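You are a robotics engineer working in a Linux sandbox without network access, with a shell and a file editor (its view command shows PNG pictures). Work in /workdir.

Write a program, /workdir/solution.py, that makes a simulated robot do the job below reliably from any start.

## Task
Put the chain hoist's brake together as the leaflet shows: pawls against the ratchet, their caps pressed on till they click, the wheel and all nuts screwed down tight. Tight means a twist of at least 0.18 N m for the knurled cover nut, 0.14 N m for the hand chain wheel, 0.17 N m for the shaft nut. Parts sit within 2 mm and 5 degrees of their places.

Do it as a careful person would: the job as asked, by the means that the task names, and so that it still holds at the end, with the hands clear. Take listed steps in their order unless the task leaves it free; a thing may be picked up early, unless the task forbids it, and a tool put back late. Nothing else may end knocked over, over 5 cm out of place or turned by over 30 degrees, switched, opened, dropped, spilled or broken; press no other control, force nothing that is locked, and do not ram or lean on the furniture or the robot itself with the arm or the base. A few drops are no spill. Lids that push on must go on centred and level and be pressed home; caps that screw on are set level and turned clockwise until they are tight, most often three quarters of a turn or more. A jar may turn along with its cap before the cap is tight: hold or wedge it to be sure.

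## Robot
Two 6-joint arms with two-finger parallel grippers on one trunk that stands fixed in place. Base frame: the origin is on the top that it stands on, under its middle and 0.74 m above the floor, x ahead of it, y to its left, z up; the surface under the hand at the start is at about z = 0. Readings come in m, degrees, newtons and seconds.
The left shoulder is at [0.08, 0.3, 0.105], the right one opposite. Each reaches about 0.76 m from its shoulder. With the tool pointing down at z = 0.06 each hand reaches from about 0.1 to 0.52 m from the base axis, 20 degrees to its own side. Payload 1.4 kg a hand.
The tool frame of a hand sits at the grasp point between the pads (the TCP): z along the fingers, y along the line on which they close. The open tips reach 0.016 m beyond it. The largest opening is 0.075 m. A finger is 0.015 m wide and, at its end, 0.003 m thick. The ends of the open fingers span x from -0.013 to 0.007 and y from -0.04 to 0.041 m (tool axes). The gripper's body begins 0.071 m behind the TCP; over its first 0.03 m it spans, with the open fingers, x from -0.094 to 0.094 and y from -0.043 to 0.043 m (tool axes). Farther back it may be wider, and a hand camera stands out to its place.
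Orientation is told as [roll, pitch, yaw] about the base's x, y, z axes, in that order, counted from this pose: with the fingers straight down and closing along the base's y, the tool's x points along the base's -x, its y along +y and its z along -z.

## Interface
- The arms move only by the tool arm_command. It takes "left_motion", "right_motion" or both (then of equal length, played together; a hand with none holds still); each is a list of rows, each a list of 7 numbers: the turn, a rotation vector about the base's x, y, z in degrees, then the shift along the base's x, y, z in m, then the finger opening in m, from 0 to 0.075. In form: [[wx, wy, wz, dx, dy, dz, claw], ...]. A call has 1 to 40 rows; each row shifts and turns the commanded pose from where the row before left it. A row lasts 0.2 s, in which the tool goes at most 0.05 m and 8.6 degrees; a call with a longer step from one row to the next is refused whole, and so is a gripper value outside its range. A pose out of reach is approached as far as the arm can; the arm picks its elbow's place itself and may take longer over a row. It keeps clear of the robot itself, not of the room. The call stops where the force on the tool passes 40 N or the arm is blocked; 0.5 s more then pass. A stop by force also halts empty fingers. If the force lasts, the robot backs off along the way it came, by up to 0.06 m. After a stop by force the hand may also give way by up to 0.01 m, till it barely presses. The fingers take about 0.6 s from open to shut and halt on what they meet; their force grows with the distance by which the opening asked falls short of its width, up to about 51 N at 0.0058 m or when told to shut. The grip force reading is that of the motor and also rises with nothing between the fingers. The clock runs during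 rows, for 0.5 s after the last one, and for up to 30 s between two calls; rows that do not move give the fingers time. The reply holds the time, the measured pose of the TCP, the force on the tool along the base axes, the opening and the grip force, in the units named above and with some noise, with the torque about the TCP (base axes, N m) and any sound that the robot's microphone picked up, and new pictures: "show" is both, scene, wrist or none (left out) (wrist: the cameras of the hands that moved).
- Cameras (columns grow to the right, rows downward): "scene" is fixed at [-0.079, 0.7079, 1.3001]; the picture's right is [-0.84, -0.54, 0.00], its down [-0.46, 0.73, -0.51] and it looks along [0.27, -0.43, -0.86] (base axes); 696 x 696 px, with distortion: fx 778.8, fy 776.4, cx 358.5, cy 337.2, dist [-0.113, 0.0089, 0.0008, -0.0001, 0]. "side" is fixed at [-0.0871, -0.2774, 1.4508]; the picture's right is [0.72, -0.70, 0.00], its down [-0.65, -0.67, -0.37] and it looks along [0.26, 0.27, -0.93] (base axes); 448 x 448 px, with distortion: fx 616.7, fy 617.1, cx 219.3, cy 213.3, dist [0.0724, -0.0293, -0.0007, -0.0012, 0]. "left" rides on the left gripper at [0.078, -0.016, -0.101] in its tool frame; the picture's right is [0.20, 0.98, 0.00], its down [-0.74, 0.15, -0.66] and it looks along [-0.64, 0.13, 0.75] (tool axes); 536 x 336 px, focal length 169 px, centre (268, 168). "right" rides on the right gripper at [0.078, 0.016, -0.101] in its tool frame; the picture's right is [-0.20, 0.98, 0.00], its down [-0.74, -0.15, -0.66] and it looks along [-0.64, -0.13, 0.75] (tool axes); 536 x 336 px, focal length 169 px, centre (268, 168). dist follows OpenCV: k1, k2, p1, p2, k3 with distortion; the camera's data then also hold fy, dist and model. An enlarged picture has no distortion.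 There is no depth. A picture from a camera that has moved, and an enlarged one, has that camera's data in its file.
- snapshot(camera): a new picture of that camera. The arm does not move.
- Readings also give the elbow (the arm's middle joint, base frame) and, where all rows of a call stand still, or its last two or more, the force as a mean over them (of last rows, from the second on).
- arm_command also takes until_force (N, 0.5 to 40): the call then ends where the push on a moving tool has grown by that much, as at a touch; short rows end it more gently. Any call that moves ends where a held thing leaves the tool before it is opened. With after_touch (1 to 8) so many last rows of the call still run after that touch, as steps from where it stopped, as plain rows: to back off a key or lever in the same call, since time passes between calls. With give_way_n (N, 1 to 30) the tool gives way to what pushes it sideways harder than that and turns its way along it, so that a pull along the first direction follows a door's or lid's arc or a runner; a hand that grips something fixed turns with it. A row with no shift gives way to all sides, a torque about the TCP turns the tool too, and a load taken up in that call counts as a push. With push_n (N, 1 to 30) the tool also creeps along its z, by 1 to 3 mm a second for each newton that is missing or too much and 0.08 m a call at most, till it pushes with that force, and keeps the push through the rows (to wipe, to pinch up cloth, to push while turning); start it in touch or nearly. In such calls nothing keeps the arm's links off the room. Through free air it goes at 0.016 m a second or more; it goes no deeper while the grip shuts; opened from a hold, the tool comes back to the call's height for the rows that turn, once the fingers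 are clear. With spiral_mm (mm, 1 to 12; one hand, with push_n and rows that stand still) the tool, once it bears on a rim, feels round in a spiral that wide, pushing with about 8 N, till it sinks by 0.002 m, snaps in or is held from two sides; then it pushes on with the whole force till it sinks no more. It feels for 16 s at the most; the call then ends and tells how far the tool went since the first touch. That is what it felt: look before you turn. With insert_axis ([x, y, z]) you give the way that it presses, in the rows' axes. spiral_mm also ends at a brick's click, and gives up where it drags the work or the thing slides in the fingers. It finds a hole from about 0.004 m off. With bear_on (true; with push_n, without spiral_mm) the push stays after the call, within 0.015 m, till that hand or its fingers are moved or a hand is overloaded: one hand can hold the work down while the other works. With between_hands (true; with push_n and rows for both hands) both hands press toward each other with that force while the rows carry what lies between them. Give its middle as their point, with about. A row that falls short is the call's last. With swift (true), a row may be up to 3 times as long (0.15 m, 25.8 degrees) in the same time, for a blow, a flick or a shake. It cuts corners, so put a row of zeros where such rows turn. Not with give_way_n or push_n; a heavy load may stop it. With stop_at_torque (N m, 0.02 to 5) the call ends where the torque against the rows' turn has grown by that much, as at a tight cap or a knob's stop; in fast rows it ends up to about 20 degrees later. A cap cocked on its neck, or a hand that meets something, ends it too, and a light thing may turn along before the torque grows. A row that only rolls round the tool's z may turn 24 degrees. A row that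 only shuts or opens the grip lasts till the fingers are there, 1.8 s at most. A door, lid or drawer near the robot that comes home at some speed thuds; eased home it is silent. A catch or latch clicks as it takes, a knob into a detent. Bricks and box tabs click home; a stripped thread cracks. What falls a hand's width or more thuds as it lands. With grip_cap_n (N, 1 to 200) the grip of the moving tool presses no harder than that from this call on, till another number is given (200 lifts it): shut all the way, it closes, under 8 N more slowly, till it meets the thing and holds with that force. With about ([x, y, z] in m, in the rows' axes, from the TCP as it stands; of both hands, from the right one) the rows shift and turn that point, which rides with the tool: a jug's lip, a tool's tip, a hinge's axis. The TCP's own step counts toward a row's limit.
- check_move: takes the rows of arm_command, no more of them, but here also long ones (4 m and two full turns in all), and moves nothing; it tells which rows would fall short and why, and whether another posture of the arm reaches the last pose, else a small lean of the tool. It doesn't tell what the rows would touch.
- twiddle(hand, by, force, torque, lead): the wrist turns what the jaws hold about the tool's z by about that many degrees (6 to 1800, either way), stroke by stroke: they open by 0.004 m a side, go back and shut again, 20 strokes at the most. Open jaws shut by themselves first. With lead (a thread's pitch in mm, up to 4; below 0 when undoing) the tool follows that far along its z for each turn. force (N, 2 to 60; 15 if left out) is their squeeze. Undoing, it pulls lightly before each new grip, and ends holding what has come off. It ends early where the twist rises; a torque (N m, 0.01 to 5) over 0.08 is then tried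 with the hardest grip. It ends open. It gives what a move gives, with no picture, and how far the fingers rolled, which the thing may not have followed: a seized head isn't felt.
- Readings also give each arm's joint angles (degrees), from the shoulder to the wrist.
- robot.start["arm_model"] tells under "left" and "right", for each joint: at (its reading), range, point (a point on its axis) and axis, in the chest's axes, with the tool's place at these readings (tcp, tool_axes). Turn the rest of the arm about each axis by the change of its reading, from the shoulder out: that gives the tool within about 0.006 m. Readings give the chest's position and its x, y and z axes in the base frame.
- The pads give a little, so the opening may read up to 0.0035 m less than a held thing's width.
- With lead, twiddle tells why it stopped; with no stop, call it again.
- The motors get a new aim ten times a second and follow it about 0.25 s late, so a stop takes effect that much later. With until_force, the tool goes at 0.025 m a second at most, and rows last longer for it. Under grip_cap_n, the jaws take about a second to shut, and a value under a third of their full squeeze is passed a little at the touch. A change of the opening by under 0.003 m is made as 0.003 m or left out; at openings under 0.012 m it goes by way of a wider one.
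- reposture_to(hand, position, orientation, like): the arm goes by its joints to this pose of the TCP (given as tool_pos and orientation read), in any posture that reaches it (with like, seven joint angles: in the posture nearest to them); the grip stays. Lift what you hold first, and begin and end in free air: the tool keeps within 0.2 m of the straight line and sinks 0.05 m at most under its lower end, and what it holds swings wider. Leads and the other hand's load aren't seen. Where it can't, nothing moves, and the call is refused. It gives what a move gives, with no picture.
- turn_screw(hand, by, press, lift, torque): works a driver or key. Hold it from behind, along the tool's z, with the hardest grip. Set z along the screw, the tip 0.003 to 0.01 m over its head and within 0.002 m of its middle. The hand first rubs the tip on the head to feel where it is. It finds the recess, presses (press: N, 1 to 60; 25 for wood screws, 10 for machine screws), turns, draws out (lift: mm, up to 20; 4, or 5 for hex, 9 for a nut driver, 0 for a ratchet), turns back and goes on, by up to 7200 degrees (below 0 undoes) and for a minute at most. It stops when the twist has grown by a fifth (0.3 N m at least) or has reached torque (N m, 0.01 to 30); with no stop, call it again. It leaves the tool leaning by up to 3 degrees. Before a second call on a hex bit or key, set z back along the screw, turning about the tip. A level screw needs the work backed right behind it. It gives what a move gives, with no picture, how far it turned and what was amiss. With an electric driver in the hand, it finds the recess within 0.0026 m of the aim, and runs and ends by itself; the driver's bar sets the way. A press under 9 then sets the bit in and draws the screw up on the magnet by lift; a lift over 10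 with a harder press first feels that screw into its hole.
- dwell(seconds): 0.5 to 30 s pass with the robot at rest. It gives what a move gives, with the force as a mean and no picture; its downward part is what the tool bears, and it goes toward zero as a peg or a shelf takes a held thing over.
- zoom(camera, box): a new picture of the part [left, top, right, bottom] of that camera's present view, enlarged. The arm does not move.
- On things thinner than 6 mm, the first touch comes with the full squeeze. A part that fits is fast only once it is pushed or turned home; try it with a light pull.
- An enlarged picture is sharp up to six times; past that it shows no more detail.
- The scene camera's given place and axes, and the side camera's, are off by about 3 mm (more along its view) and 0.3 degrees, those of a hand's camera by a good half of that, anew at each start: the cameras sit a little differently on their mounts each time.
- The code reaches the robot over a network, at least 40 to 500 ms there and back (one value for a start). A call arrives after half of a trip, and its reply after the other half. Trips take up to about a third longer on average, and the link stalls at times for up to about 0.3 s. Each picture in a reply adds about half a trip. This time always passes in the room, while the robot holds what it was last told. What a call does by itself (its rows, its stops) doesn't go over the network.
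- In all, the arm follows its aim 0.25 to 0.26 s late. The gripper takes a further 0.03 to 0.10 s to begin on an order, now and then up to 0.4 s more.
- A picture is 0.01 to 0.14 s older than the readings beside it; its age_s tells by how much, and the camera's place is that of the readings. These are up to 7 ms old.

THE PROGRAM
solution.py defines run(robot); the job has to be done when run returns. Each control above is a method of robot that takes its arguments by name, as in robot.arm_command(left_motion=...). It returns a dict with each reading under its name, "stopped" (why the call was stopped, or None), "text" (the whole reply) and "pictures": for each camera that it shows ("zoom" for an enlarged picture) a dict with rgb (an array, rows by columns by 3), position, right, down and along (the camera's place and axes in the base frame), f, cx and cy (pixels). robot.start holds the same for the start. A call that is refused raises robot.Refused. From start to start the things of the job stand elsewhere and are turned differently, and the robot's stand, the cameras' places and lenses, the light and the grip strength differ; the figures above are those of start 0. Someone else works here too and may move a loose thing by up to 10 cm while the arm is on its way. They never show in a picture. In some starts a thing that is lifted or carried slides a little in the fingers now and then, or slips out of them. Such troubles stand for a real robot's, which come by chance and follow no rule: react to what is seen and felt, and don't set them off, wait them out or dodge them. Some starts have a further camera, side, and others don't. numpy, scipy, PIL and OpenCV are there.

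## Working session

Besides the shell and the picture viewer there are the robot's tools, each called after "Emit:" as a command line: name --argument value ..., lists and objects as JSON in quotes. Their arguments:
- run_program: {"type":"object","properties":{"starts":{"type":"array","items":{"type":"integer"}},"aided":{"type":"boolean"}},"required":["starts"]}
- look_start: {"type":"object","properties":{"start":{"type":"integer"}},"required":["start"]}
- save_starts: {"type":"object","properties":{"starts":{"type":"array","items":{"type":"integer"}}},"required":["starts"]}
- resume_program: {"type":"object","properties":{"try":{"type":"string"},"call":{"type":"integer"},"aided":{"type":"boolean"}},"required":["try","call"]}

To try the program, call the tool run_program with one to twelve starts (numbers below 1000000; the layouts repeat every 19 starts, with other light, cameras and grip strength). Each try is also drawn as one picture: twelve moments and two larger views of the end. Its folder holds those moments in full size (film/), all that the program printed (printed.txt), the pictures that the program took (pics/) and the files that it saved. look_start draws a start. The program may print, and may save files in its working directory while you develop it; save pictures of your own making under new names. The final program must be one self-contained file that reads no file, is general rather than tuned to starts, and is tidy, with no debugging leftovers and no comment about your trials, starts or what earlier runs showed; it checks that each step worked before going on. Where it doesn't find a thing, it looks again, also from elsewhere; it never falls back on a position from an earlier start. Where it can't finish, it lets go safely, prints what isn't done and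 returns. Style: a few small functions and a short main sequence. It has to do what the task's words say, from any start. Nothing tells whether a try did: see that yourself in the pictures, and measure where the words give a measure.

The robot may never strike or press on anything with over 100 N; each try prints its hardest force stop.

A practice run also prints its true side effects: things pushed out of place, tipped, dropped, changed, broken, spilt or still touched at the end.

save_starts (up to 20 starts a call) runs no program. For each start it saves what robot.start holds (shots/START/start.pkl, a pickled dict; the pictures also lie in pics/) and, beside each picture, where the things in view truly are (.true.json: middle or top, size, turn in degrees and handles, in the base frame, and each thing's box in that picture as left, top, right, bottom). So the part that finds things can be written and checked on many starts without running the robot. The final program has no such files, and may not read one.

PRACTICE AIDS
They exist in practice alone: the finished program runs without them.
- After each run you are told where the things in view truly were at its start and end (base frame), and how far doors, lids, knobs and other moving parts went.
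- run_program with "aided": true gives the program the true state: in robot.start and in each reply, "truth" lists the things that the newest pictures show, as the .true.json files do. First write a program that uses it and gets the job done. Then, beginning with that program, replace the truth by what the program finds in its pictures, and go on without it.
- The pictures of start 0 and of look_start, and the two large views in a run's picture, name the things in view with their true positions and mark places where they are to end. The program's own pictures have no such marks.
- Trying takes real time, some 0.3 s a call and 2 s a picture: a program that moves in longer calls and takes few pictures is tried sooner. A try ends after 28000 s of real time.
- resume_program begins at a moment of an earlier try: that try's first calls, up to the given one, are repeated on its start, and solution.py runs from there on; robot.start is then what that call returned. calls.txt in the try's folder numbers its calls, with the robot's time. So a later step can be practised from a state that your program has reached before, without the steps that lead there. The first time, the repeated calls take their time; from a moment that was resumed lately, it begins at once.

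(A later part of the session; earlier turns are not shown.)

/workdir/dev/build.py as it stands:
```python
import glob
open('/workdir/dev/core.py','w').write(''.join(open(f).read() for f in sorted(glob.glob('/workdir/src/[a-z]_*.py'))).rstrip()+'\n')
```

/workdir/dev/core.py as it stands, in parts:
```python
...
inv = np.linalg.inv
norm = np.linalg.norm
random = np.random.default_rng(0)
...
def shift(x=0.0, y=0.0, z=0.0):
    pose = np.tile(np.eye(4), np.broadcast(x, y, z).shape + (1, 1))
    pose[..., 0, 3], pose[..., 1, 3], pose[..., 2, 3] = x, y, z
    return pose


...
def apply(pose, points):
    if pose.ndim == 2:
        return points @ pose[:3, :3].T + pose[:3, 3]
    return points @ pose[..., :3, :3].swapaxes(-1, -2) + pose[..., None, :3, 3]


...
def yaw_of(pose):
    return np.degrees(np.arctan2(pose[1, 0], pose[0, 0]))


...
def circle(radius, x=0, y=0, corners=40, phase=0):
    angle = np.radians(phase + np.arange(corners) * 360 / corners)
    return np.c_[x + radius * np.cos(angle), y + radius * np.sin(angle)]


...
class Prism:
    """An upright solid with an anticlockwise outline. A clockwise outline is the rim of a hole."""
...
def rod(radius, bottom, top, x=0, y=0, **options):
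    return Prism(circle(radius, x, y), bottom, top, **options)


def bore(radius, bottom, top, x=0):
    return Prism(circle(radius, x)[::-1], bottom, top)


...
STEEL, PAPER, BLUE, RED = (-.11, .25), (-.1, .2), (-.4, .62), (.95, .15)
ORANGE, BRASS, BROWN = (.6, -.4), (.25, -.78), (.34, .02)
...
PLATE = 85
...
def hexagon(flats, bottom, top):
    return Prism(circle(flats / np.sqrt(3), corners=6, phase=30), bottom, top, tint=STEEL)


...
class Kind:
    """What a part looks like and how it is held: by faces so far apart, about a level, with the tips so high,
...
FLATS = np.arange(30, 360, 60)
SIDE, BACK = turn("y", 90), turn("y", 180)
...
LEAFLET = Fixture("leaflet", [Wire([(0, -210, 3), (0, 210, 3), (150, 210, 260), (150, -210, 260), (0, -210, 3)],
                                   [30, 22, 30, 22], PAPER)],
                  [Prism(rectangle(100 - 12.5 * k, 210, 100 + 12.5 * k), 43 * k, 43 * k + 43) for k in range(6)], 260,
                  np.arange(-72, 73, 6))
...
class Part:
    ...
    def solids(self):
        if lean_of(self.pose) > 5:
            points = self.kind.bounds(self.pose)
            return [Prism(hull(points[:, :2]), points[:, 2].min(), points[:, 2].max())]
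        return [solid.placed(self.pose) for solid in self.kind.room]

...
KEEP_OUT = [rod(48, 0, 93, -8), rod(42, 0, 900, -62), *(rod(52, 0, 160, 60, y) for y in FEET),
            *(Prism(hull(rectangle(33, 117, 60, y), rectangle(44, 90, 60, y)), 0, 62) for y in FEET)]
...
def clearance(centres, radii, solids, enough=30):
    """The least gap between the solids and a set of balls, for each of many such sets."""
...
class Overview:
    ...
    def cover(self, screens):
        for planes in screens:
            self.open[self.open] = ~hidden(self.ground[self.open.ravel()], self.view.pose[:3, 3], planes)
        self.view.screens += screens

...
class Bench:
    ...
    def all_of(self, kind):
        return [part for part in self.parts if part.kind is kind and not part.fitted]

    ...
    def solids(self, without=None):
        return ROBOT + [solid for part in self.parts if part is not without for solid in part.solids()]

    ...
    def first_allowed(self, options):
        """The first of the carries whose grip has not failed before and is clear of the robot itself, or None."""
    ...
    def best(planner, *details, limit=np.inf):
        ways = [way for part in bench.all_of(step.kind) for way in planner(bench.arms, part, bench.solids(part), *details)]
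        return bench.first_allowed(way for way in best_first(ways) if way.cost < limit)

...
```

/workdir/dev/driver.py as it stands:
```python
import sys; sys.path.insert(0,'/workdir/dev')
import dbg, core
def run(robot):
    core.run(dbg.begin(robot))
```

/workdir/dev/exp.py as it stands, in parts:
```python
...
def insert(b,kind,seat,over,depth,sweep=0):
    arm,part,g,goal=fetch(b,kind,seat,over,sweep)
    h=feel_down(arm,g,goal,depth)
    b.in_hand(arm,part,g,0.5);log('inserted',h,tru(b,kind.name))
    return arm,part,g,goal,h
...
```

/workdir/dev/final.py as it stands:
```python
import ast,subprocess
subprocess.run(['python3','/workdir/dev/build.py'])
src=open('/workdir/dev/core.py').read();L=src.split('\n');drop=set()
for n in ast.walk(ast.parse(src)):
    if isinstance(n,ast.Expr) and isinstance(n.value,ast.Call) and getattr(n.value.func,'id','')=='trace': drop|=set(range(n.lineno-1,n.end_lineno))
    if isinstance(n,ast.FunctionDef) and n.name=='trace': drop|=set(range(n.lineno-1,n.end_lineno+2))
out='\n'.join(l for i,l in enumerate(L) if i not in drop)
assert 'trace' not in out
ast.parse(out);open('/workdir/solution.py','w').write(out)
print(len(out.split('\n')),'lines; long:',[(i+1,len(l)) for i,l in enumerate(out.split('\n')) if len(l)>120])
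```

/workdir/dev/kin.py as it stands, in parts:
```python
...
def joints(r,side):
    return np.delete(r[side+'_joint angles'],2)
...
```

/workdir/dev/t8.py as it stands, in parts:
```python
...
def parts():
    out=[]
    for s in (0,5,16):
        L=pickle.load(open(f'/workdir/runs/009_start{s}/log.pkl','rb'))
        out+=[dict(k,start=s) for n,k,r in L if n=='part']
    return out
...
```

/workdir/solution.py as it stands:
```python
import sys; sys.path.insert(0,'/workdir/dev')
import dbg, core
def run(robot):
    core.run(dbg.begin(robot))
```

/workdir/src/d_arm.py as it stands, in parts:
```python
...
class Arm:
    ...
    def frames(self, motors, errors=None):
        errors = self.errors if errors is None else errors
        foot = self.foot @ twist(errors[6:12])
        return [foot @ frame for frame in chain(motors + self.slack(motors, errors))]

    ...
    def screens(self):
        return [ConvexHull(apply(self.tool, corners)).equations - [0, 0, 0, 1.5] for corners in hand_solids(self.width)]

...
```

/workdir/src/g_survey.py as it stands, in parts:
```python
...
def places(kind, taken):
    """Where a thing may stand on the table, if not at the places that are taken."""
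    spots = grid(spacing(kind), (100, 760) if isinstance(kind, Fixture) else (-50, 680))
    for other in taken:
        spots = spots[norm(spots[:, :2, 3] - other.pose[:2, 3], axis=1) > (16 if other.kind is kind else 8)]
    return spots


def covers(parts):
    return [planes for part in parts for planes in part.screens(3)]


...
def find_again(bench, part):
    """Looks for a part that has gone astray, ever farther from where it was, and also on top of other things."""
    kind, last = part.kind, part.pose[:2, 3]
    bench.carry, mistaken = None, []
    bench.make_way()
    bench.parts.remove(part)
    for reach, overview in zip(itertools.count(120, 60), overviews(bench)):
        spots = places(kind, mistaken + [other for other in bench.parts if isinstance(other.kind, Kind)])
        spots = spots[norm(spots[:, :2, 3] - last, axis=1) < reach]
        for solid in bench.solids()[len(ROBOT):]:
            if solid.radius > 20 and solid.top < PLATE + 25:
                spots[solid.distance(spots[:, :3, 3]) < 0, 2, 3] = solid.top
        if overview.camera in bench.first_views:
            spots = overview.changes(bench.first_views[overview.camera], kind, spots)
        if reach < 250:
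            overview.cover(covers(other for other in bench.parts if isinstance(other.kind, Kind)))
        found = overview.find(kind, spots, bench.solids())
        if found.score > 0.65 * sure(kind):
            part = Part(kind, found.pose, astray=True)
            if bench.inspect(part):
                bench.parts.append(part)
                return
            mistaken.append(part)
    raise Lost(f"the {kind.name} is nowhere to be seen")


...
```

```bash
cd /workdir; awk '$1>=265 && $1<=470' runs/043_start147/dev.txt | grep -v " gauge \| exact " | sed -E 's/ +/ /g' | cut -c1-170
```

```text
273 427.2 aligned [-0.19 -0.21 0.12 0.11 -0.46 65.42] right w 56.8 None
274 429.5 creep [-0.03 0.88 56.38] [0.5, 1.3, -0.8]
275 431.0 creep [ 0.63 0.73 47.12] [-2.9, -0.5, -2.9]
276 432.4 creep [-0.1 0.64 39.63] [0.1, -0.1, 0.7]
277 433.9 creep [ 0.76 0.59 29.82] [0.8, 0.5, 0.5]
278 435.4 creep [-0.09 -0.2 21.3 ] [1.7, -0.2, 1.6]
279 436.9 creep [-0.29 -0.26 12.73] [-0.1, 0.8, 1.0]
280 438.0 creep [-0.26 -0.24 9.11] [0.4, 0.4, 1.4]
281 439.5 creep [-0.08 -0.22 5.93] [0.0, -0.2, 0.9]
282 440.8 creep [-0.84 -0.08 4.29] [-0.7, 0.0, 3.9]
283 441.9 creep [-1.1 -0.05 2.88] [0.3, 0.4, 7.9]
284 442.9 creep [-1.05 0.26 2.89] [-1.4, -1.0, 10.7]
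285 460.0 spiral [-0.71 2.23 1.17 -0.53 0.9 2.53] right w 56.6 None
288 464.0 held right 0.63 [-2.78 -7.04 -1.61 0.74 -0.22 0.22] [ 360.69 -150.81 164.94]
295 472.0 aligned [ 0.2 -0.27 -0.08 0.13 -0.38 65.89] right w 56.6 None
296 474.3 creep [-0.51 -0.41 56.75] [2.1, 2.2, 2.0]
297 475.8 creep [ 0.16 -0.34 46.08] [2.0, 2.5, 0.6]
298 477.3 creep [ 0.73 0.05 35.09] [2.8, 2.4, 0.1]
299 478.7 creep [-0.02 0.21 26.25] [0.9, 0.3, 1.6]
300 480.2 creep [ 0.52 0.64 16.26] [2.5, 2.2, 0.3]
301 481.3 creep [ 0.36 0.66 13.74] [2.5, 0.2, 0.9]
302 482.4 creep [ 0.27 0.43 12.09] [-2.3, -1.9, 2.0]
303 483.5 creep [ 0.16 -0.17 9.04] [-0.4, -1.4, 1.3]
304 484.8 creep [-0.17 -0.35 4.99] [0.2, -1.4, 0.5]
305 486.3 creep [-0.64 0.57 2.09] [-1.5, -0.5, 4.8]
306 487.5 creep [-0.68 0.64 1.37] [-4.1, -0.4, 11.8]
311 491.4 sight right 0.46 [-1.29 -2.46 -1.96 -0.38 0.11 4.25] [ 368.17 -145.43 98.25]
311 491.4 SEAT 0.46 [-1.29 -2.46 -1.92 -0.38 0.11 4.25]
314 497.3 sight right 0.65 [-2.21 -4.92 0. -0.59 0.83 3.21] [ 368.69 -145.98 97.21]
314 497.3 SEAT 0.65 [-2.29 -4.88 -1.89 -0.56 0.85 3.21]
315 497.3 TROUBLE the ratchet ring does not sit right ratchet ring [([0.362, -0.15, 0.1], -152.0, 6, [0.093, 0.106])]
322 508.0 sight right 0.64 [ -1.54 -5.42 -15.17 -0.56 0.04 3.43] [ 368.29 -145.3 97.43]
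322 508.0 SEAT 0.64 [ -1.62 -5.4 -16.97 -0.56 0.06 3.43]
323 508.0 REGRIP ratchet ring right 2.0 tilt 25
335 527.1 grip right w 56.1 None
336 527.1 held right 0.64 [ 1.11 -6.02 5.89 -0.94 0.68 -0.52] [ 368.89 -146.84 96.91]
337 529.6 creep [-0.36 1.27 1.69] [-1.3, -0.9, 11.6]
338 530.7 creep [-0.28 1.11 1.33] [-2.4, -1.0, 13.4]
343 534.7 sight right 0.68 [ 0.3 -2.57 6.18 -0.48 0.12 2.39] [ 368.27 -145.53 96.39]
343 534.7 SEAT 0.68 [ 0.15 -2.59 -0.63 -0.46 0.17 2.39]
346 541.1 sight right 0.67 [ 0.13 -2.57 0.09 -0.83 0.72 2.56] [ 368.8 -145.93 96.56]
346 541.1 SEAT 0.67 [ 0.11 -2.57 -0.54 -0.82 0.73 2.56]
347 541.1 TROUBLE the ratchet ring does not sit right ratchet ring [([0.362, -0.15, 0.099], -146.0, 3, [0.094, 0.103])]
354 551.8 sight right 0.66 [-0.84 -2.43 44.83 -0.76 0.1 2.52] [ 368.53 -145.37 96.52]
354 551.8 SEAT 0.66 [-0.85 -2.43 44.28 -0.75 0.11 2.52]
355 551.8 REGRIP ratchet ring right 2.4 tilt 30
365 568.3 grip right w 56.1 None
366 568.3 held right 0.63 [-3.03 -0.95 -4.72 -0.52 0.34 -0.82] [ 368.37 -145.4 95.7 ]
367 570.7 creep [-0.45 0.49 0.21] [-2.3, -1.7, 12.6]
368 571.8 creep [-0.45 0.49 0.21] [-2.2, -1.0, 12.7]
373 575.8 sight right 0.67 [-1.66 -0.53 -4.99 -0.32 0.23 1.49] [ 368.12 -145.33 95.49]
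373 575.8 SEAT 0.67 [-1.64 -0.6 -0.52 -0.34 0.2 1.49]
374 575.8 DONE ratchet ring [([0.361, -0.15, 0.098], -151.0, 2, [0.094, 0.102])]
376 585.7 FETCH friction disc left 5.5 tilt 35 sweep 0
378 590.7 sight left 0.83 [-0.03 0.12 0.34 3.16 -4.21 -0.98] [414.83 219. 20.02]
386 601.2 sight left 0.89 [ 0.09 0.05 -0.02 1.32 0.36 0.45] [415.3 217.16 21.45]
390 607.9 grip left w 49.1 None
392 609.4 held left 0.81 [-0.41 0.8 0.8 -1.3 1.91 0.95] [418.2 217.79 49.18]
394 615.1 held left 0.83 [ 0.16 0.1 0.67 -0.5 0.48 -0.31] [ 372.33 -145.29 166.79]
404 626.3 aligned [ 0.03 0.34 0.13 -0.38 -0.04 59.29] left w 49.1 None
405 628.8 creep [ 0.13 0.9 52.31] [-4.6, 6.8, -4.0]
406 630.3 creep [ 0.64 0.11 40.66] [3.8, -5.3, 1.8]
407 631.8 creep [ 0.52 0.4 30.54] [4.7, -5.8, 2.7]
408 633.2 creep [ 1.11 0.45 19.25] [-0.4, -1.4, -0.4]
409 634.7 creep [0.86 0.85 8.63] [2.4, -5.1, 2.2]
410 635.8 creep [0.2 1.48 6.21] [1.7, -4.7, 2.0]
411 636.9 creep [0.37 1.29 5.15] [2.1, -4.0, 1.2]
412 638.0 creep [0.58 1.05 4.3 ] [2.2, -2.9, 1.5]
413 655.7 spiral [ 0.61 0.6 -0.2 -1.65 3.22 -0.07] left w 49.1 None
418 659.8 sight left 0.4 [-0.84 -1.5 0.34 0.25 0.7 3.42] [ 367.41 -146.16 103.42]
418 659.8 SEAT 0.40 [-0.85 -1.5 0.21 0.25 0.69 3.42]
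422 675.4 sight right 0.29 [-0.29 0.82 -4.22 0.09 -0.25 1.7 ] [ 367.74 -145.26 101.7 ]
422 675.4 SEAT 0.29 [-0.29 0.82 -4.34 0.08 -0.25 1.7 ]
423 675.4 TROUBLE the friction disc does not sit right friction disc [([0.361, -0.154, 0.104], 163.0, 4, [0.099, 0.108]), ([0.36, -0.15, 0.093], -148.0, 0, [0.091, 0.094]
430 686.0 sight right 0.8 [-4.49 -1.24 2.11 -1.85 4.09 1.81] [ 368.86 -149.88 101.81]
430 686.0 SEAT 0.80 [-4.49 -1.23 1.99 -1.84 4.09 1.81]
431 686.0 REGRIP friction disc right 2.5 tilt 25
443 705.2 grip right w 49.0 None
444 705.2 held right 0.82 [-1.35 -0.63 0.02 -1.35 -0.03 -1.52] [ 369.16 -145.89 100.3 ]
445 707.3 creep [-0.78 0.74 -0.2 ] [-1.7, 1.7, 10.5]
450 711.3 sight right 0.78 [ 0.04 -0.27 0.05 -0.15 -0.43 0.58] [ 368. -145.12 100.58]
450 711.3 SEAT 0.78 [ -0. -0.27 -17.89 -0.28 -0.37 0.58]
451 711.3 DONE friction disc [([0.361, -0.15, 0.102], 172.0, 0, [0.1, 0.103]), ([0.36, -0.149, 0.093], -137.0, 0, [0.091, 0.094])]
452 711.3 FETCH pawl right 6.3 tilt 25 sweep 0
454 719.1 sight right 0.81 [ 0.08 -0.05 0.06 2.24 1.87 1.71] [ 236.73 -382.79 1.71]
458 724.2 sight right 0.81 [ 0. -0.05 0.5 -1.05 -0.93 0.53] [ 235.93 -382.25 0.53]
462 730.3 grip right w 15.3 None
464 731.8 held right 0.86 [ 0.16 -0.14 -2.11 -0.43 -0.37 0.66] [ 234.93 -381.47 29.07]
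466 740.0 held right 0.89 [-0.16 0.11 -0.77 -0.35 -0.1 0.19] [ 415.78 -148.97 120.17]
```

```bash
cd /workdir; cat > /tmp/e1.py <<'E'
import sys; sys.path.insert(0,'/workdir/dev'); from sub import sub
sub('g_survey.py','(16 if other.kind is kind else 8)','(28 if other.kind is kind else 8)',
'''            if solid.radius > 20 and solid.top < PLATE + 25:''','''            if 20 < solid.radius < 200 and solid.top < PLATE + 25:''',
'''        if reach < 250:
            overview.cover(covers(other for other in bench.parts if isinstance(other.kind, Kind)))
''','''        overview.cover(covers(bench.all_of(LEAFLET) + (others if reach < 250 else [])))
''',
'''    bench.parts.remove(part)
    for reach''','''    bench.parts.remove(part)
    others = [other for other in bench.parts if isinstance(other.kind, Kind)]
    for reach''',
'''places(kind, mistaken + [other for other in bench.parts if isinstance(other.kind, Kind)])''','''places(kind, mistaken + others)''')
E
python3 /tmp/e1.py; python3 dev/final.py; awk 'length>120 {print NR": "$0}' solution.py
```

```text
1976 lines; long: [(253, 123), (353, 123), (360, 121), (763, 121), (765, 123), (926, 124), (1151, 148), (1161, 130), (1644, 123), (1673, 122), (1884, 121)]
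253:     return [Prism([*8.8 * np.c_[np.cos(angle), np.sin(angle)], (20.4, 6.9), (23, 25.4)], 0, 8, tint=BLUE), bore(4.3, 0, 8)]
353: WHEEL = Kind("hand chain wheel", [hexagon(30.35, 24.85, 39), bore(7, 25, 39), Prism(circle(54.12, corners=12), 10.4, 13.4),
360: COVER_NUT = Kind("knurled cover nut", [rod(13.5, 3, 13, tint=BRASS), rod(8.9, 0, 3, rims=["bottom"]), bore(4.25, 0, 13)],
763:         joints = [frame[:3, 3] for frame in self.frames(self.motors)[:4]] + [apply(self.tool, np.array([-44, 0, -90.0]))]
765:         return [ConvexHull(np.vstack([a + cube, b + cube])).equations for a, b in zip(joints, joints[1:])] + self.screens()
926:     return np.min([(norm(off_upper_arm, axis=-1) - balls[:, 3] - 36).min(-1), clearance(centres, balls[:, 3], KEEP_OUT, 40),
1151:         return steps @ (1 + tools[1:, 2, 3] / (100 if laden else 400) + lack * (1 if laden else 0.5)) + 30 * lack.max(), lack.max(), knots, path[1:]
1161:             knots = best[2] + random.normal(size=(3, 6)) * random.choice([2, 5, 5 + attempt / 15]) * (random.random((3, 6)) < 0.4)
1644:         ways = [way for part in bench.all_of(step.kind) for way in planner(bench.arms, part, bench.solids(part), *details)]
1673:         if carry := bench.first_allowed(way for way in ways if step.swing or abs(yaw_of(inv(way.goal) @ part.pose)) < 30):
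1884:     return offset is not None and offset[2, 3] < 1.9 and (not step.swing or abs(yaw_of(offset) - step.swing + 0.3) < 2.5)
```

```bash
cd /workdir; cat > /tmp/e2.py <<'E'
import sys; sys.path.insert(0,'/workdir/dev'); from sub import sub
import glob
def any_sub(old,new):
    fs=[f for f in glob.glob('/workdir/src/*.py') if old in open(f).read()]
    assert len(fs)==1,(old,fs)
    sub(fs[0].split('/')[-1],old,new)
any_sub('''    return [Prism([*8.8 * np.c_[np.cos(angle), np.sin(angle)], (20.4, 6.9), (23, 25.4)], 0, 8, tint=BLUE), bore(4.3, 0, 8)]''',
'''    corners = [*8.8 * np.c_[np.cos(angle), np.sin(angle)], (20.4, 6.9), (23, 25.4)]
    return [Prism(corners, 0, 8, tint=BLUE), bore(4.3, 0, 8)]''')
any_sub('''WHEEL = Kind("hand chain wheel", [hexagon(30.35, 24.85, 39), bore(7, 25, 39), Prism(circle(54.12, corners=12), 10.4, 13.4),
                                  Prism(circle(54.12, corners=12), 21.85, 24.85, tint=STEEL)], 30, 34, 29, FLATS + 60)''',
'''FLANGE = circle(54.12, corners=12)
WHEEL = Kind("hand chain wheel", [hexagon(30.35, 24.85, 39), bore(7, 25, 39), Prism(FLANGE, 10.4, 13.4),
                                  Prism(FLANGE, 21.85, 24.85, tint=STEEL)], 30, 34, 29, FLATS + 60)''')
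any_sub('''COVER_NUT = Kind("knurled cover nut", [rod(13.5, 3, 13, tint=BRASS), rod(8.9, 0, 3, rims=["bottom"]), bore(4.25, 0, 13)],
                 27, 8.5, 3, falls=[SIDE, BACK])''','''COVER_NUT = Kind("knurled cover nut", [rod(13.5, 3, 13, tint=BRASS), rod(8.9, 0, 3, rims=["bottom"]),
                                       bore(4.25, 0, 13)], 27, 8.5, 3, falls=[SIDE, BACK])''')
any_sub('''        joints = [frame[:3, 3] for frame in self.frames(self.motors)[:4]] + [apply(self.tool, np.array([-44, 0, -90.0]))]
        cube = np.array(list(itertools.product((-36, 36), repeat=3)))
        return [ConvexHull(np.vstack([a + cube, b + cube])).equations for a, b in zip(joints, joints[1:])] + self.screens()''',
'''        joints = [frame[:3, 3] for frame in (*self.frames(self.motors)[:4], self.tool @ shift(-44, 0, -90))]
        cube = np.array(list(itertools.product((-36, 36), repeat=3)))
        links = [ConvexHull(np.vstack([a + cube, b + cube])).equations for a, b in zip(joints, joints[1:])]
        return links + self.screens()''')
any_sub('''    return np.min([(norm(off_upper_arm, axis=-1) - balls[:, 3] - 36).min(-1), clearance(centres, balls[:, 3], KEEP_OUT, 40),
''','''    return np.min([(norm(off_upper_arm, axis=-1) - balls[:, 3] - 36).min(-1),
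                   clearance(centres, balls[:, 3], KEEP_OUT, 40),
''')
any_sub('''        return steps @ (1 + tools[1:, 2, 3] / (100 if laden else 400) + lack * (1 if laden else 0.5)) + 30 * lack.max(), lack.max(), knots, path[1:]''',
'''        toll = 1 + tools[1:, 2, 3] / (100 if laden else 400) + lack * (1 if laden else 0.5)
        return steps @ toll + 30 * lack.max(), lack.max(), knots, path[1:]''')
any_sub('''            knots = best[2] + random.normal(size=(3, 6)) * random.choice([2, 5, 5 + attempt / 15]) * (random.random((3, 6)) < 0.4)''',
'''            jolts = random.normal(size=(3, 6)) * random.choice([2, 5, 5 + attempt / 15])
            knots = best[2] + jolts * (random.random((3, 6)) < 0.4)''')
any_sub('''        ways = [way for part in bench.all_of(step.kind) for way in planner(bench.arms, part, bench.solids(part), *details)]
''','''        parts = bench.all_of(step.kind)
        ways = [way for part in parts for way in planner(bench.arms, part, bench.solids(part), *details)]
''')
any_sub('''        if carry := bench.first_allowed(way for way in ways if step.swing or abs(yaw_of(inv(way.goal) @ part.pose)) < 30):
''','''        ways = [way for way in ways if step.swing or abs(yaw_of(inv(way.goal) @ part.pose)) < 30]
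        if carry := bench.first_allowed(ways):
''')
any_sub('''    return offset is not None and offset[2, 3] < 1.9 and (not step.swing or abs(yaw_of(offset) - step.swing + 0.3) < 2.5)''',
'''    if offset is None or offset[2, 3] > 1.9:
        return False
    return not step.swing or abs(yaw_of(offset) - step.swing + 0.3) < 2.5''')
E
python3 /tmp/e2.py; python3 dev/final.py; python3 -c "import ast;ast.parse(open('/workdir/solution.py').read())"; python3 -m pyflakes solution.py 2>&1 | head; cp dev/driver.py solution.py
```

```text
1986 lines; long: []
python3.13: No module named pyflakes
```

Emit:
run_program --starts '[200,204,208,191,192,195,197,199,201,203]' --aided true

```text
start 200: the program ran to its end; ended at 1677 s after 1014 calls; force stops 0; side effects: none; picture: runs/044_start200/film.png
truly, at the start (base frame, m): brake hub middle [0.45, 0.483, 0.03], turned -126.0 degrees; friction disc middle [0.525, 0.433, 0.023], turned -126.0 degrees; friction disc middle [0.474, 0.363, 0.023], turned -126.0 degrees; bronze bush middle [0.403, 0.419, 0.024], turned -126.0 degrees; ratchet ring middle [0.422, 0.291, 0.024], turned -126.0 degrees; check washer middle [0.359, 0.358, 0.023], turned -126.0 degrees; pawl middle [0.182, 0.178, 0.004], turned -102.0 degrees; pawl middle [0.241, 0.008, 0.004], turned -149.0 degrees; wheel guard middle [0.241, -0.272, 0.009], turned -44.0 degrees; pawl cap middle [0.16, -0.023, 0.006], turned -137.0 degrees; knurled cover nut middle [0.125, -0.054, 0.007], turned -151.0 degrees; pawl cap middle [0.065, -0.106, 0.006], turned -124.0 degrees; knurled cover nut middle [0.139, -0.157, 0.007], turned 143.0 degrees; hand chain wheel middle [0.27, -0.098, 0.02], turned -138.0 degrees; shaft nut middle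 [0.239, 0.223, 0.006], turned 158.0 degrees; brake parts rest middle [0.437, 0.388, 0.011], turned -126.0 degrees
truly, at the end (base frame, m): brake hub middle [0.36, 0.134, 0.094], turned 176.0 degrees; friction disc middle [0.361, 0.134, 0.102], turned -169.0 degrees; friction disc middle [0.36, 0.134, 0.093], turned -169.0 degrees; bronze bush middle [0.36, 0.134, 0.097], turned -169.0 degrees; ratchet ring middle [0.361, 0.133, 0.097], turned -161.0 degrees; check washer middle [0.361, 0.134, 0.146], turned -175.0 degrees; pawl middle [0.328, 0.156, 0.097], turned -135.0 degrees; pawl middle [0.393, 0.112, 0.097], turned 46.0 degrees; wheel guard middle [0.36, 0.135, 0.156], turned 45.0 degrees; pawl cap middle [0.394, 0.101, 0.107], turned -99.0 degrees; knurled cover nut middle [0.41, 0.184, 0.171], turned -21.0 degrees; pawl cap middle [0.327, 0.168, 0.107], turned -11.0 degrees; knurled cover nut middle [0.311, 0.085, 0.171], turned -69.0 degrees; hand chain wheel middle [0.361, 0.134, 0.123], turned -65.0 degrees; shaft nut middle [0.361, 0.134, 0.153], turned -32.0 degrees; tool holder leaflet middle [-0.255, -0.65, 0.133], turned -135.0 degrees
Mishap: the pawl does not sit right.
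Mishap: the pawl does not sit right.

start 204: the program ran to its end; ended at 1544 s after 1007 calls; force stops 0; side effects: none; picture: runs/044_start204/film.png
truly, at the start (base frame, m): brake hub middle [0.325, 0.239, 0.03], turned -109.0 degrees; friction disc middle [0.411, 0.212, 0.023], turned -109.0 degrees; friction disc middle [0.383, 0.131, 0.023], turned -109.0 degrees; bronze bush middle [0.299, 0.164, 0.024], turned -109.0 degrees; ratchet ring middle [0.353, 0.047, 0.024], turned -109.0 degrees; check washer middle [0.274, 0.093, 0.023], turned -109.0 degrees; pawl middle [0.138, -0.2, 0.004], turned -115.0 degrees; pawl middle [0.238, -0.393, 0.004], turned -84.0 degrees; wheel guard middle [0.57, -0.414, 0.009], turned 26.0 degrees; pawl cap middle [0.129, -0.459, 0.006], turned 89.0 degrees; knurled cover nut middle [0.182, -0.386, 0.007], turned 152.0 degrees; pawl cap middle [0.149, -0.54, 0.006], turned 99.0 degrees; knurled cover nut middle [0.425, -0.56, 0.007], turned -48.0 degrees; hand chain wheel middle [0.397, -0.343, 0.02], turned -106.0 degrees; shaft nut middle [0.237, -0.167, 0.006], turned 16.0 degrees; brake parts rest middle [0.339, 0.144, 0.011], turned -109.0 degrees
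truly, at the end (base frame, m): brake hub middle [0.36, -0.15, 0.094], turned -137.0 degrees; friction disc middle [0.361, -0.15, 0.102], turned 163.0 degrees; friction disc middle [0.361, -0.15, 0.093], turned -140.0 degrees; bronze bush middle [0.361, -0.151, 0.097], turned -141.0 degrees; ratchet ring middle [0.361, -0.151, 0.097], turned -151.0 degrees; check washer middle [0.36, -0.15, 0.146], turned -136.0 degrees; pawl middle [0.321, -0.157, 0.097], turned -89.0 degrees; pawl middle [0.399, -0.143, 0.097], turned 91.0 degrees; wheel guard middle [0.36, -0.149, 0.156], turned 90.0 degrees; knurled cover nut middle [0.36, -0.22, 0.171], turned -42.0 degrees; pawl cap middle [0.407, -0.15, 0.107], turned -147.0 degrees; knurled cover nut middle [0.36, -0.08, 0.171], turned 69.0 degrees; hand chain wheel middle [0.36, -0.15, 0.123], turned -10.0 degrees; shaft nut middle [0.36, -0.15, 0.153], turned 13.0 degrees; packing block middle [0.24, 0.915, 0.018], turned -90.0 degrees

start 208: the program ran to its end; ended at 1804 s after 986 calls; force stops 0; side effects: none; picture: runs/044_start208/film.png
truly, at the start (base frame, m): brake hub middle [0.522, 0.569, 0.03], turned -162.0 degrees; friction disc middle [0.553, 0.485, 0.023], turned -162.0 degrees; friction disc middle [0.471, 0.458, 0.023], turned -162.0 degrees; bronze bush middle [0.446, 0.544, 0.024], turned -162.0 degrees; ratchet ring middle [0.387, 0.43, 0.024], turned -162.0 degrees; check washer middle [0.375, 0.521, 0.023], turned -162.0 degrees; pawl middle [0.2, 0.244, 0.004], turned -126.0 degrees; pawl middle [0.114, 0.187, 0.004], turned -113.0 degrees; wheel guard middle [0.18, -0.148, 0.009], turned -132.0 degrees; pawl cap middle [0.07, 0.074, 0.006], turned 98.0 degrees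; knurled cover nut middle [0.207, -0.008, 0.007], turned 129.0 degrees; pawl cap middle [0.002, -0.08, 0.006], turned -55.0 degrees; knurled cover nut middle [0.116, -0.017, 0.007], turned -155.0 degrees; hand chain wheel middle [0.384, 0.008, 0.02], turned -65.0 degrees; shaft nut middle [0.277, 0.368, 0.006], turned -90.0 degrees; brake parts rest middle [0.455, 0.5, 0.011], turned -162.0 degrees
truly, at the end (base frame, m): brake hub middle [0.361, 0.205, 0.094], turned 154.0 degrees; friction disc middle [0.362, 0.205, 0.102], turned 155.0 degrees; friction disc middle [0.361, 0.205, 0.093], turned 138.0 degrees; bronze bush middle [0.361, 0.205, 0.097], turned 146.0 degrees; ratchet ring middle [0.361, 0.205, 0.097], turned 175.0 degrees; check washer middle [0.361, 0.204, 0.146], turned 144.0 degrees; pawl middle [0.393, 0.183, 0.097], turned 46.0 degrees; pawl middle [0.329, 0.227, 0.097], turned -133.0 degrees; wheel guard middle [0.361, 0.205, 0.156], turned 45.0 degrees; pawl cap middle [0.394, 0.172, 0.107], turned -148.0 degrees; knurled cover nut middle [0.41, 0.255, 0.171], turned -117.0 degrees; pawl cap middle [0.327, 0.238, 0.107], turned -49.0 degrees; knurled cover nut middle [0.311, 0.156, 0.171], turned -33.0 degrees; hand chain wheel middle [0.361, 0.205, 0.123], turned 5.0 degrees; shaft nut middle [0.361, 0.205, 0.153], turned -82.0 degrees; tool holder leaflet middle [-0.255, -0.579, 0.133], turned -135.0 degrees

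start 191: the program ran to its end; ended at 2209 s after 1268 calls; force stops 0; side effects: none; picture: runs/044_start191/film.png
truly, at the start (base frame, m): brake hub middle [0.187, 0.467, 0.03], turned -81.0 degrees; friction disc middle [0.276, 0.485, 0.023], turned -81.0 degrees; friction disc middle [0.29, 0.4, 0.023], turned -81.0 degrees; bronze bush middle [0.201, 0.389, 0.024], turned -81.0 degrees; ratchet ring middle [0.305, 0.313, 0.024], turned -81.0 degrees; check washer middle [0.213, 0.315, 0.023], turned -81.0 degrees; pawl middle [0.215, 0.072, 0.004], turned -118.0 degrees; pawl middle [0.21, -0.046, 0.004], turned -68.0 degrees; wheel guard middle [0.57, -0.104, 0.009], turned -80.0 degrees; pawl cap middle [0.165, -0.077, 0.006], turned 2.0 degrees; knurled cover nut middle [0.276, -0.206, 0.007], turned 167.0 degrees; pawl cap middle [0.195, -0.188, 0.006], turned 109.0 degrees; knurled cover nut middle [0.366, -0.233, 0.007], turned -144.0 degrees; hand chain wheel middle [0.347, -0.082, 0.02], turned -99.0 degrees; shaft nut middle [0.23, 0.197, 0.006], turned -146.0 degrees; brake parts rest middle [0.246, 0.391, 0.011], turned -81.0 degrees
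truly, at the end (base frame, m): brake hub middle [0.36, 0.15, 0.094], turned 170.0 degrees; friction disc middle [0.361, 0.15, 0.093], turned -158.0 degrees; friction disc middle [0.36, 0.15, 0.102], turned -166.0 degrees; ratchet ring middle [0.359, 0.15, 0.097], turned -61.0 degrees; pawl middle [0.322, 0.143, 0.097], turned -88.0 degrees; pawl middle [0.399, 0.157, 0.097], turned 91.0 degrees; wheel guard middle [0.36, 0.151, 0.156], turned -90.0 degrees; pawl cap middle [0.407, 0.15, 0.107], turned 43.0 degrees; knurled cover nut middle [0.36, 0.22, 0.171], turned -106.0 degrees; pawl cap middle [0.313, 0.15, 0.107], turned 149.0 degrees; knurled cover nut middle [0.36, 0.08, 0.171], turned -64.0 degrees; hand chain wheel middle [0.36, 0.15, 0.123], turned 0.0 degrees; chalk flask middle [0.1, -0.88, 0.051], turned -90.0 degrees; brake parts rest middle [0.246, 0.391, 0.011], turned -81.0 degrees; pocket tape middle [0.1, -0.955, 0.015], turned -90.0 degrees; chalk reel middle [0.01, -0.95, 0.016], turned -90.0 degrees
Mishap: the pawl does not sit right.
Mishap: the shaft nut is not well in the hand.

start 192: the program ran to its end; ended at 1623 s after 1028 calls; force stops 0; side effects: none; picture: runs/044_start192/film.png
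truly, at the start (base frame, m): brake hub middle [0.204, 0.489, 0.03], turned -83.0 degrees; friction disc middle [0.293, 0.503, 0.023], turned -83.0 degrees; friction disc middle [0.304, 0.418, 0.023], turned -83.0 degrees; bronze bush middle [0.215, 0.41, 0.024], turned -83.0 degrees; ratchet ring middle [0.316, 0.33, 0.024], turned -83.0 degrees; check washer middle [0.224, 0.335, 0.023], turned -83.0 degrees; pawl middle [0.204, 0.047, 0.004], turned -124.0 degrees; pawl middle [0.23, -0.057, 0.004], turned -60.0 degrees; wheel guard middle [0.582, -0.061, 0.009], turned 106.0 degrees; pawl cap middle [0.21, -0.185, 0.006], turned -3.0 degrees; knurled cover nut middle [0.303, -0.204, 0.007], turned -97.0 degrees; pawl cap middle [0.196, -0.123, 0.006], turned 153.0 degrees; knurled cover nut middle [0.459, -0.119, 0.007], turned 0.0 degrees; hand chain wheel middle [0.356, -0.064, 0.02], turned -5.0 degrees; shaft nut middle [0.168, -0.015, 0.006], turned -19.0 degrees; brake parts rest middle [0.26, 0.41, 0.011], turned -83.0 degrees
truly, at the end (base frame, m): brake hub middle [0.36, 0.15, 0.094], turned -159.0 degrees; friction disc middle [0.361, 0.151, 0.093], turned -157.0 degrees; friction disc middle [0.361, 0.151, 0.102], turned -150.0 degrees; bronze bush middle [0.361, 0.151, 0.097], turned 170.0 degrees; ratchet ring middle [0.361, 0.151, 0.097], turned -141.0 degrees; check washer middle [0.36, 0.149, 0.146], turned 172.0 degrees; pawl middle [0.399, 0.157, 0.097], turned 92.0 degrees; pawl middle [0.322, 0.143, 0.097], turned -89.0 degrees; wheel guard middle [0.361, 0.149, 0.156], turned 90.0 degrees; pawl cap middle [0.313, 0.15, 0.107], turned 39.0 degrees; knurled cover nut middle [0.36, 0.22, 0.171], turned 9.0 degrees; pawl cap middle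 [0.407, 0.15, 0.107], turned -160.0 degrees; knurled cover nut middle [0.36, 0.08, 0.171], turned 55.0 degrees; hand chain wheel middle [0.36, 0.15, 0.123], turned 60.0 degrees; shaft nut middle [0.36, 0.15, 0.153], turned 83.0 degrees; chalk flask middle [0.1, -0.88, 0.051], turned -90.0 degrees
Mishap: the right arm was stopped on its way: stopped in row 4 (right hand): the held thing left the tool; the commanded pose is now the measured one.

start 195: the program ran to its end; ended at 1924 s after 1157 calls; force stops 0; side effects: none; picture: runs/044_start195/film.png
truly, at the start (base frame, m): brake hub middle [0.338, 0.421, 0.03], turned -94.0 degrees; friction disc middle [0.428, 0.418, 0.023], turned -94.0 degrees; friction disc middle [0.422, 0.332, 0.023], turned -94.0 degrees; bronze bush middle [0.332, 0.341, 0.024], turned -94.0 degrees; ratchet ring middle [0.416, 0.243, 0.024], turned -94.0 degrees; check washer middle [0.327, 0.266, 0.023], turned -94.0 degrees; pawl middle [0.2, -0.046, 0.004], turned -63.0 degrees; pawl middle [0.367, -0.109, 0.004], turned -116.0 degrees; wheel guard middle [0.594, -0.266, 0.009], turned -3.0 degrees; pawl cap middle [0.155, -0.237, 0.006], turned -164.0 degrees; knurled cover nut middle [0.307, -0.248, 0.007], turned 11.0 degrees; pawl cap middle [0.227, -0.192, 0.006], turned 2.0 degrees; knurled cover nut middle [0.202, -0.362, 0.007], turned 164.0 degrees; hand chain wheel middle [0.492, -0.053, 0.02], turned -126.0 degrees; shaft nut middle [0.179, -0.108, 0.006], turned -47.0 degrees; brake parts rest middle [0.377, 0.333, 0.011], turned -94.0 degrees
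truly, at the end (base frame, m): friction disc middle [0.36, 0.05, 0.102], turned -176.0 degrees; ratchet ring middle [0.36, 0.049, 0.097], turned -100.0 degrees; check washer middle [0.36, 0.049, 0.146], turned -62.0 degrees; pawl middle [0.399, 0.057, 0.097], turned 91.0 degrees; pawl middle [0.322, 0.043, 0.097], turned -88.0 degrees; wheel guard middle [0.359, 0.049, 0.156], turned 90.0 degrees; pawl cap middle [0.313, 0.05, 0.107], turned -83.0 degrees; knurled cover nut middle [0.36, 0.12, 0.171], turned 101.0 degrees; knurled cover nut middle [0.36, -0.02, 0.171], turned -21.0 degrees; hand chain wheel middle [0.36, 0.05, 0.123], turned -60.0 degrees; shaft nut middle [0.36, 0.05, 0.153], turned 72.0 degrees; chalk flask middle [0.1, -0.98, 0.051], turned -90.0 degrees; pocket tape middle [0.1, -1.055, 0.015], turned -90.0 degrees; brake parts rest middle [0.377, 0.333, 0.011], turned -94.0 degrees; chalk reel middle [0.01, -1.05, 0.016], turned -90.0 degrees

start 197: the program ran to its end; ended at 1534 s after 1073 calls; force stops 0; side effects: none; picture: runs/044_start197/film.png
truly, at the start (base frame, m): brake hub middle [0.174, 0.207, 0.03], turned -94.0 degrees; friction disc middle [0.264, 0.204, 0.023], turned -94.0 degrees; friction disc middle [0.258, 0.118, 0.023], turned -94.0 degrees; bronze bush middle [0.169, 0.127, 0.024], turned -94.0 degrees; ratchet ring middle [0.252, 0.029, 0.024], turned -94.0 degrees; check washer middle [0.164, 0.052, 0.023], turned -94.0 degrees; pawl middle [0.266, -0.306, 0.004], turned -73.0 degrees; pawl middle [0.356, -0.318, 0.004], turned -59.0 degrees; wheel guard middle [0.518, -0.543, 0.009], turned -135.0 degrees; pawl cap middle [0.235, -0.369, 0.006], turned -98.0 degrees; knurled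 cover nut middle [0.347, -0.536, 0.007], turned 175.0 degrees; pawl cap middle [0.288, -0.584, 0.006], turned -31.0 degrees; knurled cover nut middle [0.373, -0.427, 0.007], turned 75.0 degrees; hand chain wheel middle [0.515, -0.339, 0.02], turned 79.0 degrees; shaft nut middle [0.154, -0.302, 0.006], turned 66.0 degrees; brake parts rest middle [0.213, 0.119, 0.011], turned -94.0 degrees
truly, at the end (base frame, m): brake hub middle [0.36, -0.15, 0.094], turned -137.0 degrees; check washer middle [0.373, -0.17, 0.138], turned 131.0 degrees; pawl middle [0.322, -0.157, 0.097], turned -89.0 degrees; wheel guard middle [0.518, -0.543, 0.009], turned -135.0 degrees; knurled cover nut middle [0.347, -0.536, 0.007], turned 175.0 degrees; knurled cover nut middle [0.373, -0.427, 0.007], turned 75.0 degrees; hand chain wheel middle [0.36, -0.15, 0.123], turned 167.0 degrees; shaft nut middle [0.154, -0.302, 0.006], turned 66.0 degrees; packing block middle [0.24, 0.915, 0.018], turned -90.0 degrees
Mishap: the right arm was stopped on its way: stopped in row 1 (right hand): the held thing left the tool; the commanded pose is now the measured one.
Mishap: the right arm was stopped on its way: stopped in row 6 (right hand): the held thing left the tool; the commanded pose is now the measured one.
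Mishap: the pawl is not well in the hand.
Mishap: the right arm was stopped on its way: stopped in row 7 (right hand): the held thing left the tool; the commanded pose is now the measured one.
Mishap: the check washer does not sit right.
Mishap: the check washer is nowhere to be seen.
Stopped: the check washer is nowhere to be seen. Not done: check washer, shaft nut, wheel guard, knurled cover nut, knurled cover nut.

start 199: the program ran to its end; ended at 2104 s after 1133 calls; force stops 0; side effects: none; picture: runs/044_start199/film.png
truly, at the start (base frame, m): brake hub middle [0.368, 0.575, 0.03], turned -106.0 degrees; friction disc middle [0.455, 0.553, 0.023], turned -106.0 degrees; friction disc middle [0.432, 0.47, 0.023], turned -106.0 degrees; bronze bush middle [0.346, 0.498, 0.024], turned -106.0 degrees; ratchet ring middle [0.408, 0.385, 0.024], turned -106.0 degrees; check washer middle [0.326, 0.426, 0.023], turned -106.0 degrees; pawl middle [0.203, -0.014, 0.004], turned -72.0 degrees; pawl middle [0.25, -0.111, 0.004], turned -65.0 degrees; wheel guard middle [0.572, -0.21, 0.009], turned 32.0 degrees; pawl cap middle [0.138, -0.152, 0.006], turned 130.0 degrees; knurled cover nut middle [0.417, -0.178, 0.007], turned 163.0 degrees; pawl cap middle [0.218, -0.331, 0.006], turned 32.0 degrees; knurled cover nut middle [0.355, -0.271, 0.007], turned -49.0 degrees; hand chain wheel middle [0.441, -0.037, 0.02], turned 128.0 degrees; shaft nut middle [0.317, -0.021, 0.006], turned 30.0 degrees; brake parts rest middle [0.388, 0.481, 0.011], turned -106.0 degrees
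truly, at the end (base frame, m): brake hub middle [0.36, 0.15, 0.094], turned -177.0 degrees; friction disc middle [0.36, 0.149, 0.102], turned -163.0 degrees; friction disc middle [0.359, 0.149, 0.093], turned -152.0 degrees; bronze bush middle [0.36, 0.149, 0.097], turned -163.0 degrees; ratchet ring middle [0.36, 0.149, 0.097], turned -137.0 degrees; check washer middle [0.36, 0.15, 0.146], turned 169.0 degrees; pawl middle [0.399, 0.157, 0.097], turned 93.0 degrees; pawl middle [0.322, 0.143, 0.097], turned -89.0 degrees; wheel guard middle [0.36, 0.151, 0.156], turned 90.0 degrees; pawl cap middle [0.407, 0.15, 0.107], turned -178.0 degrees; knurled cover nut middle [0.36, 0.22, 0.171], turned -112.0 degrees; pawl cap middle [0.313, 0.15, 0.107], turned 163.0 degrees; knurled cover nut middle [0.36, 0.08, 0.171], turned 45.0 degrees; hand chain wheel middle [0.36, 0.15, 0.123], turned 170.0 degrees; shaft nut middle [0.36, 0.15, 0.153], turned 143.0 degrees; chalk flask middle [0.1, -0.88, 0.051], turned -90.0 degrees

start 201: the program ran to its end; ended at 1745 s after 1078 calls; force stops 0; side effects: none; picture: runs/044_start201/film.png
truly, at the start (base frame, m): brake hub middle [0.291, 0.444, 0.03], turned -81.0 degrees; friction disc middle [0.379, 0.46, 0.023], turned -81.0 degrees; friction disc middle [0.392, 0.375, 0.023], turned -81.0 degrees; bronze bush middle [0.303, 0.365, 0.024], turned -81.0 degrees; ratchet ring middle [0.405, 0.287, 0.024], turned -81.0 degrees; check washer middle [0.314, 0.291, 0.023], turned -81.0 degrees; pawl middle [0.255, -0.084, 0.004], turned -80.0 degrees; pawl middle [0.19, -0.052, 0.004], turned -59.0 degrees; wheel guard middle [0.489, -0.182, 0.009], turned 109.0 degrees; pawl cap middle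 [0.175, -0.177, 0.006], turned 72.0 degrees; knurled cover nut middle [0.398, -0.256, 0.007], turned -152.0 degrees; pawl cap middle [0.172, -0.239, 0.006], turned 173.0 degrees; knurled cover nut middle [0.314, -0.391, 0.007], turned 109.0 degrees; hand chain wheel middle [0.351, -0.145, 0.02], turned -96.0 degrees; shaft nut middle [0.105, 0.063, 0.006], turned 126.0 degrees; brake parts rest middle [0.348, 0.367, 0.011], turned -81.0 degrees
truly, at the end (base frame, m): brake hub middle [0.36, 0.05, 0.094], turned -146.0 degrees; friction disc middle [0.36, 0.05, 0.093], turned 173.0 degrees; friction disc middle [0.36, 0.051, 0.102], turned -178.0 degrees; bronze bush middle [0.36, 0.051, 0.097], turned -178.0 degrees; ratchet ring middle [0.361, 0.051, 0.097], turned -103.0 degrees; check washer middle [0.36, 0.051, 0.146], turned -64.0 degrees; pawl middle [0.399, 0.057, 0.097], turned 92.0 degrees; pawl middle [0.321, 0.043, 0.097], turned -89.0 degrees; wheel guard middle [0.361, 0.051, 0.156], turned -90.0 degrees; pawl cap middle [0.407, 0.05, 0.107], turned 131.0 degrees; knurled cover nut middle [0.36, 0.12, 0.171], turned -66.0 degrees; pawl cap middle [0.313, 0.05, 0.107], turned -162.0 degrees; knurled cover nut middle [0.36, -0.02, 0.171], turned -135.0 degrees; hand chain wheel middle [0.36, 0.05, 0.123], turned -70.0 degrees; shaft nut middle [0.36, 0.05, 0.153], turned -47.0 degrees; chalk flask middle [0.1, -0.98, 0.051], turned -90.0 degrees
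Mishap: the knurled cover nut is not between the fingers.

start 203: the program ran to its end; ended at 2433 s after 1167 calls; force stops 0; side effects: none; picture: runs/044_start203/film.png
truly, at the start (base frame, m): brake hub middle [0.223, 0.337, 0.03], turned -68.0 degrees; friction disc middle [0.306, 0.373, 0.023], turned -68.0 degrees; friction disc middle [0.338, 0.293, 0.023], turned -68.0 degrees; bronze bush middle [0.253, 0.262, 0.024], turned -68.0 degrees; ratchet ring middle [0.371, 0.21, 0.024], turned -68.0 degrees; check washer middle [0.281, 0.193, 0.023], turned -68.0 degrees; pawl middle [0.18, -0.086, 0.004], turned -80.0 degrees; pawl middle [0.086, -0.156, 0.004], turned -61.0 degrees; wheel guard middle [0.458, -0.176, 0.009], turned 100.0 degrees; pawl cap middle [0.18, -0.141, 0.006], turned 50.0 degrees; knurled cover nut middle [0.252, -0.269, 0.007], turned -146.0 degrees; pawl cap middle [0.195, -0.416, 0.006], turned -77.0 degrees; knurled cover nut middle [0.321, -0.311, 0.007], turned 102.0 degrees; hand chain wheel middle [0.305, -0.178, 0.02], turned -94.0 degrees; shaft nut middle [0.123, -0.024, 0.006], turned -83.0 degrees; brake parts rest middle [0.297, 0.274, 0.011], turned -68.0 degrees
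truly, at the end (base frame, m): brake hub middle [0.31, 0.0, 0.094], turned 180.0 degrees; ratchet ring middle [0.31, -0.001, 0.097], turned -100.0 degrees; pawl middle [0.349, 0.007, 0.097], turned 91.0 degrees; pawl middle [0.272, -0.007, 0.097], turned -88.0 degrees; wheel guard middle [0.311, 0.001, 0.156], turned 90.0 degrees; knurled cover nut middle [0.31, 0.07, 0.171], turned -58.0 degrees; pawl cap middle [0.263, 0.0, 0.107], turned 69.0 degrees; knurled cover nut middle [0.31, -0.07, 0.171], turned -161.0 degrees; hand chain wheel middle [0.31, 0.0, 0.123], turned -48.0 degrees; shaft nut middle [0.31, 0.0, 0.153], turned 63.0 degrees; chalk flask middle [0.05, -1.03, 0.051], turned -90.0 degrees; brake parts rest middle [0.297, 0.274, 0.011], turned -68.0 degrees
Mishap: the pawl is not where it was.
Mishap: the wheel guard is not where it was.
```

```bash
cd /workdir; grep TROUBLE runs/044_start*/dev.txt | sed -E 's/runs.044_start//; s/stopped in row . \((left|right) hand\): //; s/; the commanded pose is now the measured one//' | cut -c1-260; grep -n "FETCH check" runs/044_start197/dev.txt
```

```text
191/dev.txt:320 482.8 TROUBLE the pawl does not sit right pawl [([0.215, 0.072, 0.004], -118.0, 0, [0.0, 0.008]), ([0.398, 0.156, 0.097], 96.0, 6, [0.09, 0.103])]
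191/dev.txt:624 938.1 TROUBLE the shaft nut is not well in the hand shaft nut [([0.232, 0.196, 0.006], -146.0, 0, [0.0, 0.011])]
192/dev.txt:723 1003.3 TROUBLE the right arm was stopped on its way: the held thing left the tool wheel guard [([0.518, -0.023, 0.009], 95.0, 0, [0.0, 0.017])]
197/dev.txt:69 92.2 TROUBLE the right arm was stopped on its way: the held thing left the tool brake hub [([0.174, 0.205, 0.03], -87.0, 0, [0.021, 0.039])]
197/dev.txt:325 377.4 TROUBLE the right arm was stopped on its way: the held thing left the tool pawl [([0.266, -0.306, 0.004], -73.0, 0, [0.0, 0.008]), ([0.318, -0.329, 0.004], 36.0, 0, [0.0, 0.008])]
197/dev.txt:414 551.4 TROUBLE the pawl is not well in the hand pawl [([0.26, -0.297, 0.004], -81.0, 0, [0.0, 0.008]), ([0.399, -0.143, 0.097], 91.0, 7, [0.09, 0.103])]
197/dev.txt:665 961.2 TROUBLE the right arm was stopped on its way: the held thing left the tool check washer [([0.317, -0.035, 0.002], 101.0, 0, [0.0, 0.004])]
197/dev.txt:758 1114.1 TROUBLE the check washer does not sit right check washer [([0.373, -0.17, 0.138], 131.0, 42, [0.126, 0.151])]
197/dev.txt:916 1295.5 TROUBLE the check washer is nowhere to be seen check washer [([0.373, -0.17, 0.138], 131.0, 42, [0.126, 0.151])]
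197/dev.txt:1071 1524.5 TROUBLE the check washer is nowhere to be seen check washer [([0.373, -0.17, 0.138], 131.0, 42, [0.126, 0.151])]
200/dev.txt:352 469.6 TROUBLE the pawl does not sit right pawl [([0.328, 0.156, 0.098], -135.0, 9, [0.09, 0.106]), ([0.393, 0.112, 0.097], 46.0, 7, [0.09, 0.103])]
200/dev.txt:384 502.9 TROUBLE the pawl does not sit right pawl [([0.328, 0.157, 0.097], -136.0, 7, [0.09, 0.103]), ([0.393, 0.112, 0.097], 46.0, 7, [0.09, 0.103])]
201/dev.txt:826 1233.3 TROUBLE the knurled cover nut is not between the fingers knurled cover nut [([0.36, 0.12, 0.178], -176.0, 0, [0.171, 0.184]), ([0.314, -0.391, 0.007], 109.0, 0, [0.0, 0.013])]
203/dev.txt:304 475.4 TROUBLE the pawl is not where it was pawl [([0.128, -0.123, 0.004], -76.0, 0, [0.0, 0.008]), ([0.086, -0.156, 0.004], -61.0, 0, [0.0, 0.008])]
203/dev.txt:785 1483.6 TROUBLE the wheel guard is not where it was wheel guard [([0.458, -0.176, 0.009], 100.0, 0, [0.0, 0.017])]
402:651 945.5 FETCH check washer right 1.9 tilt 25 sweep 0
424:698 1015.1 FETCH check washer left 4.3 tilt 40 sweep 0
```

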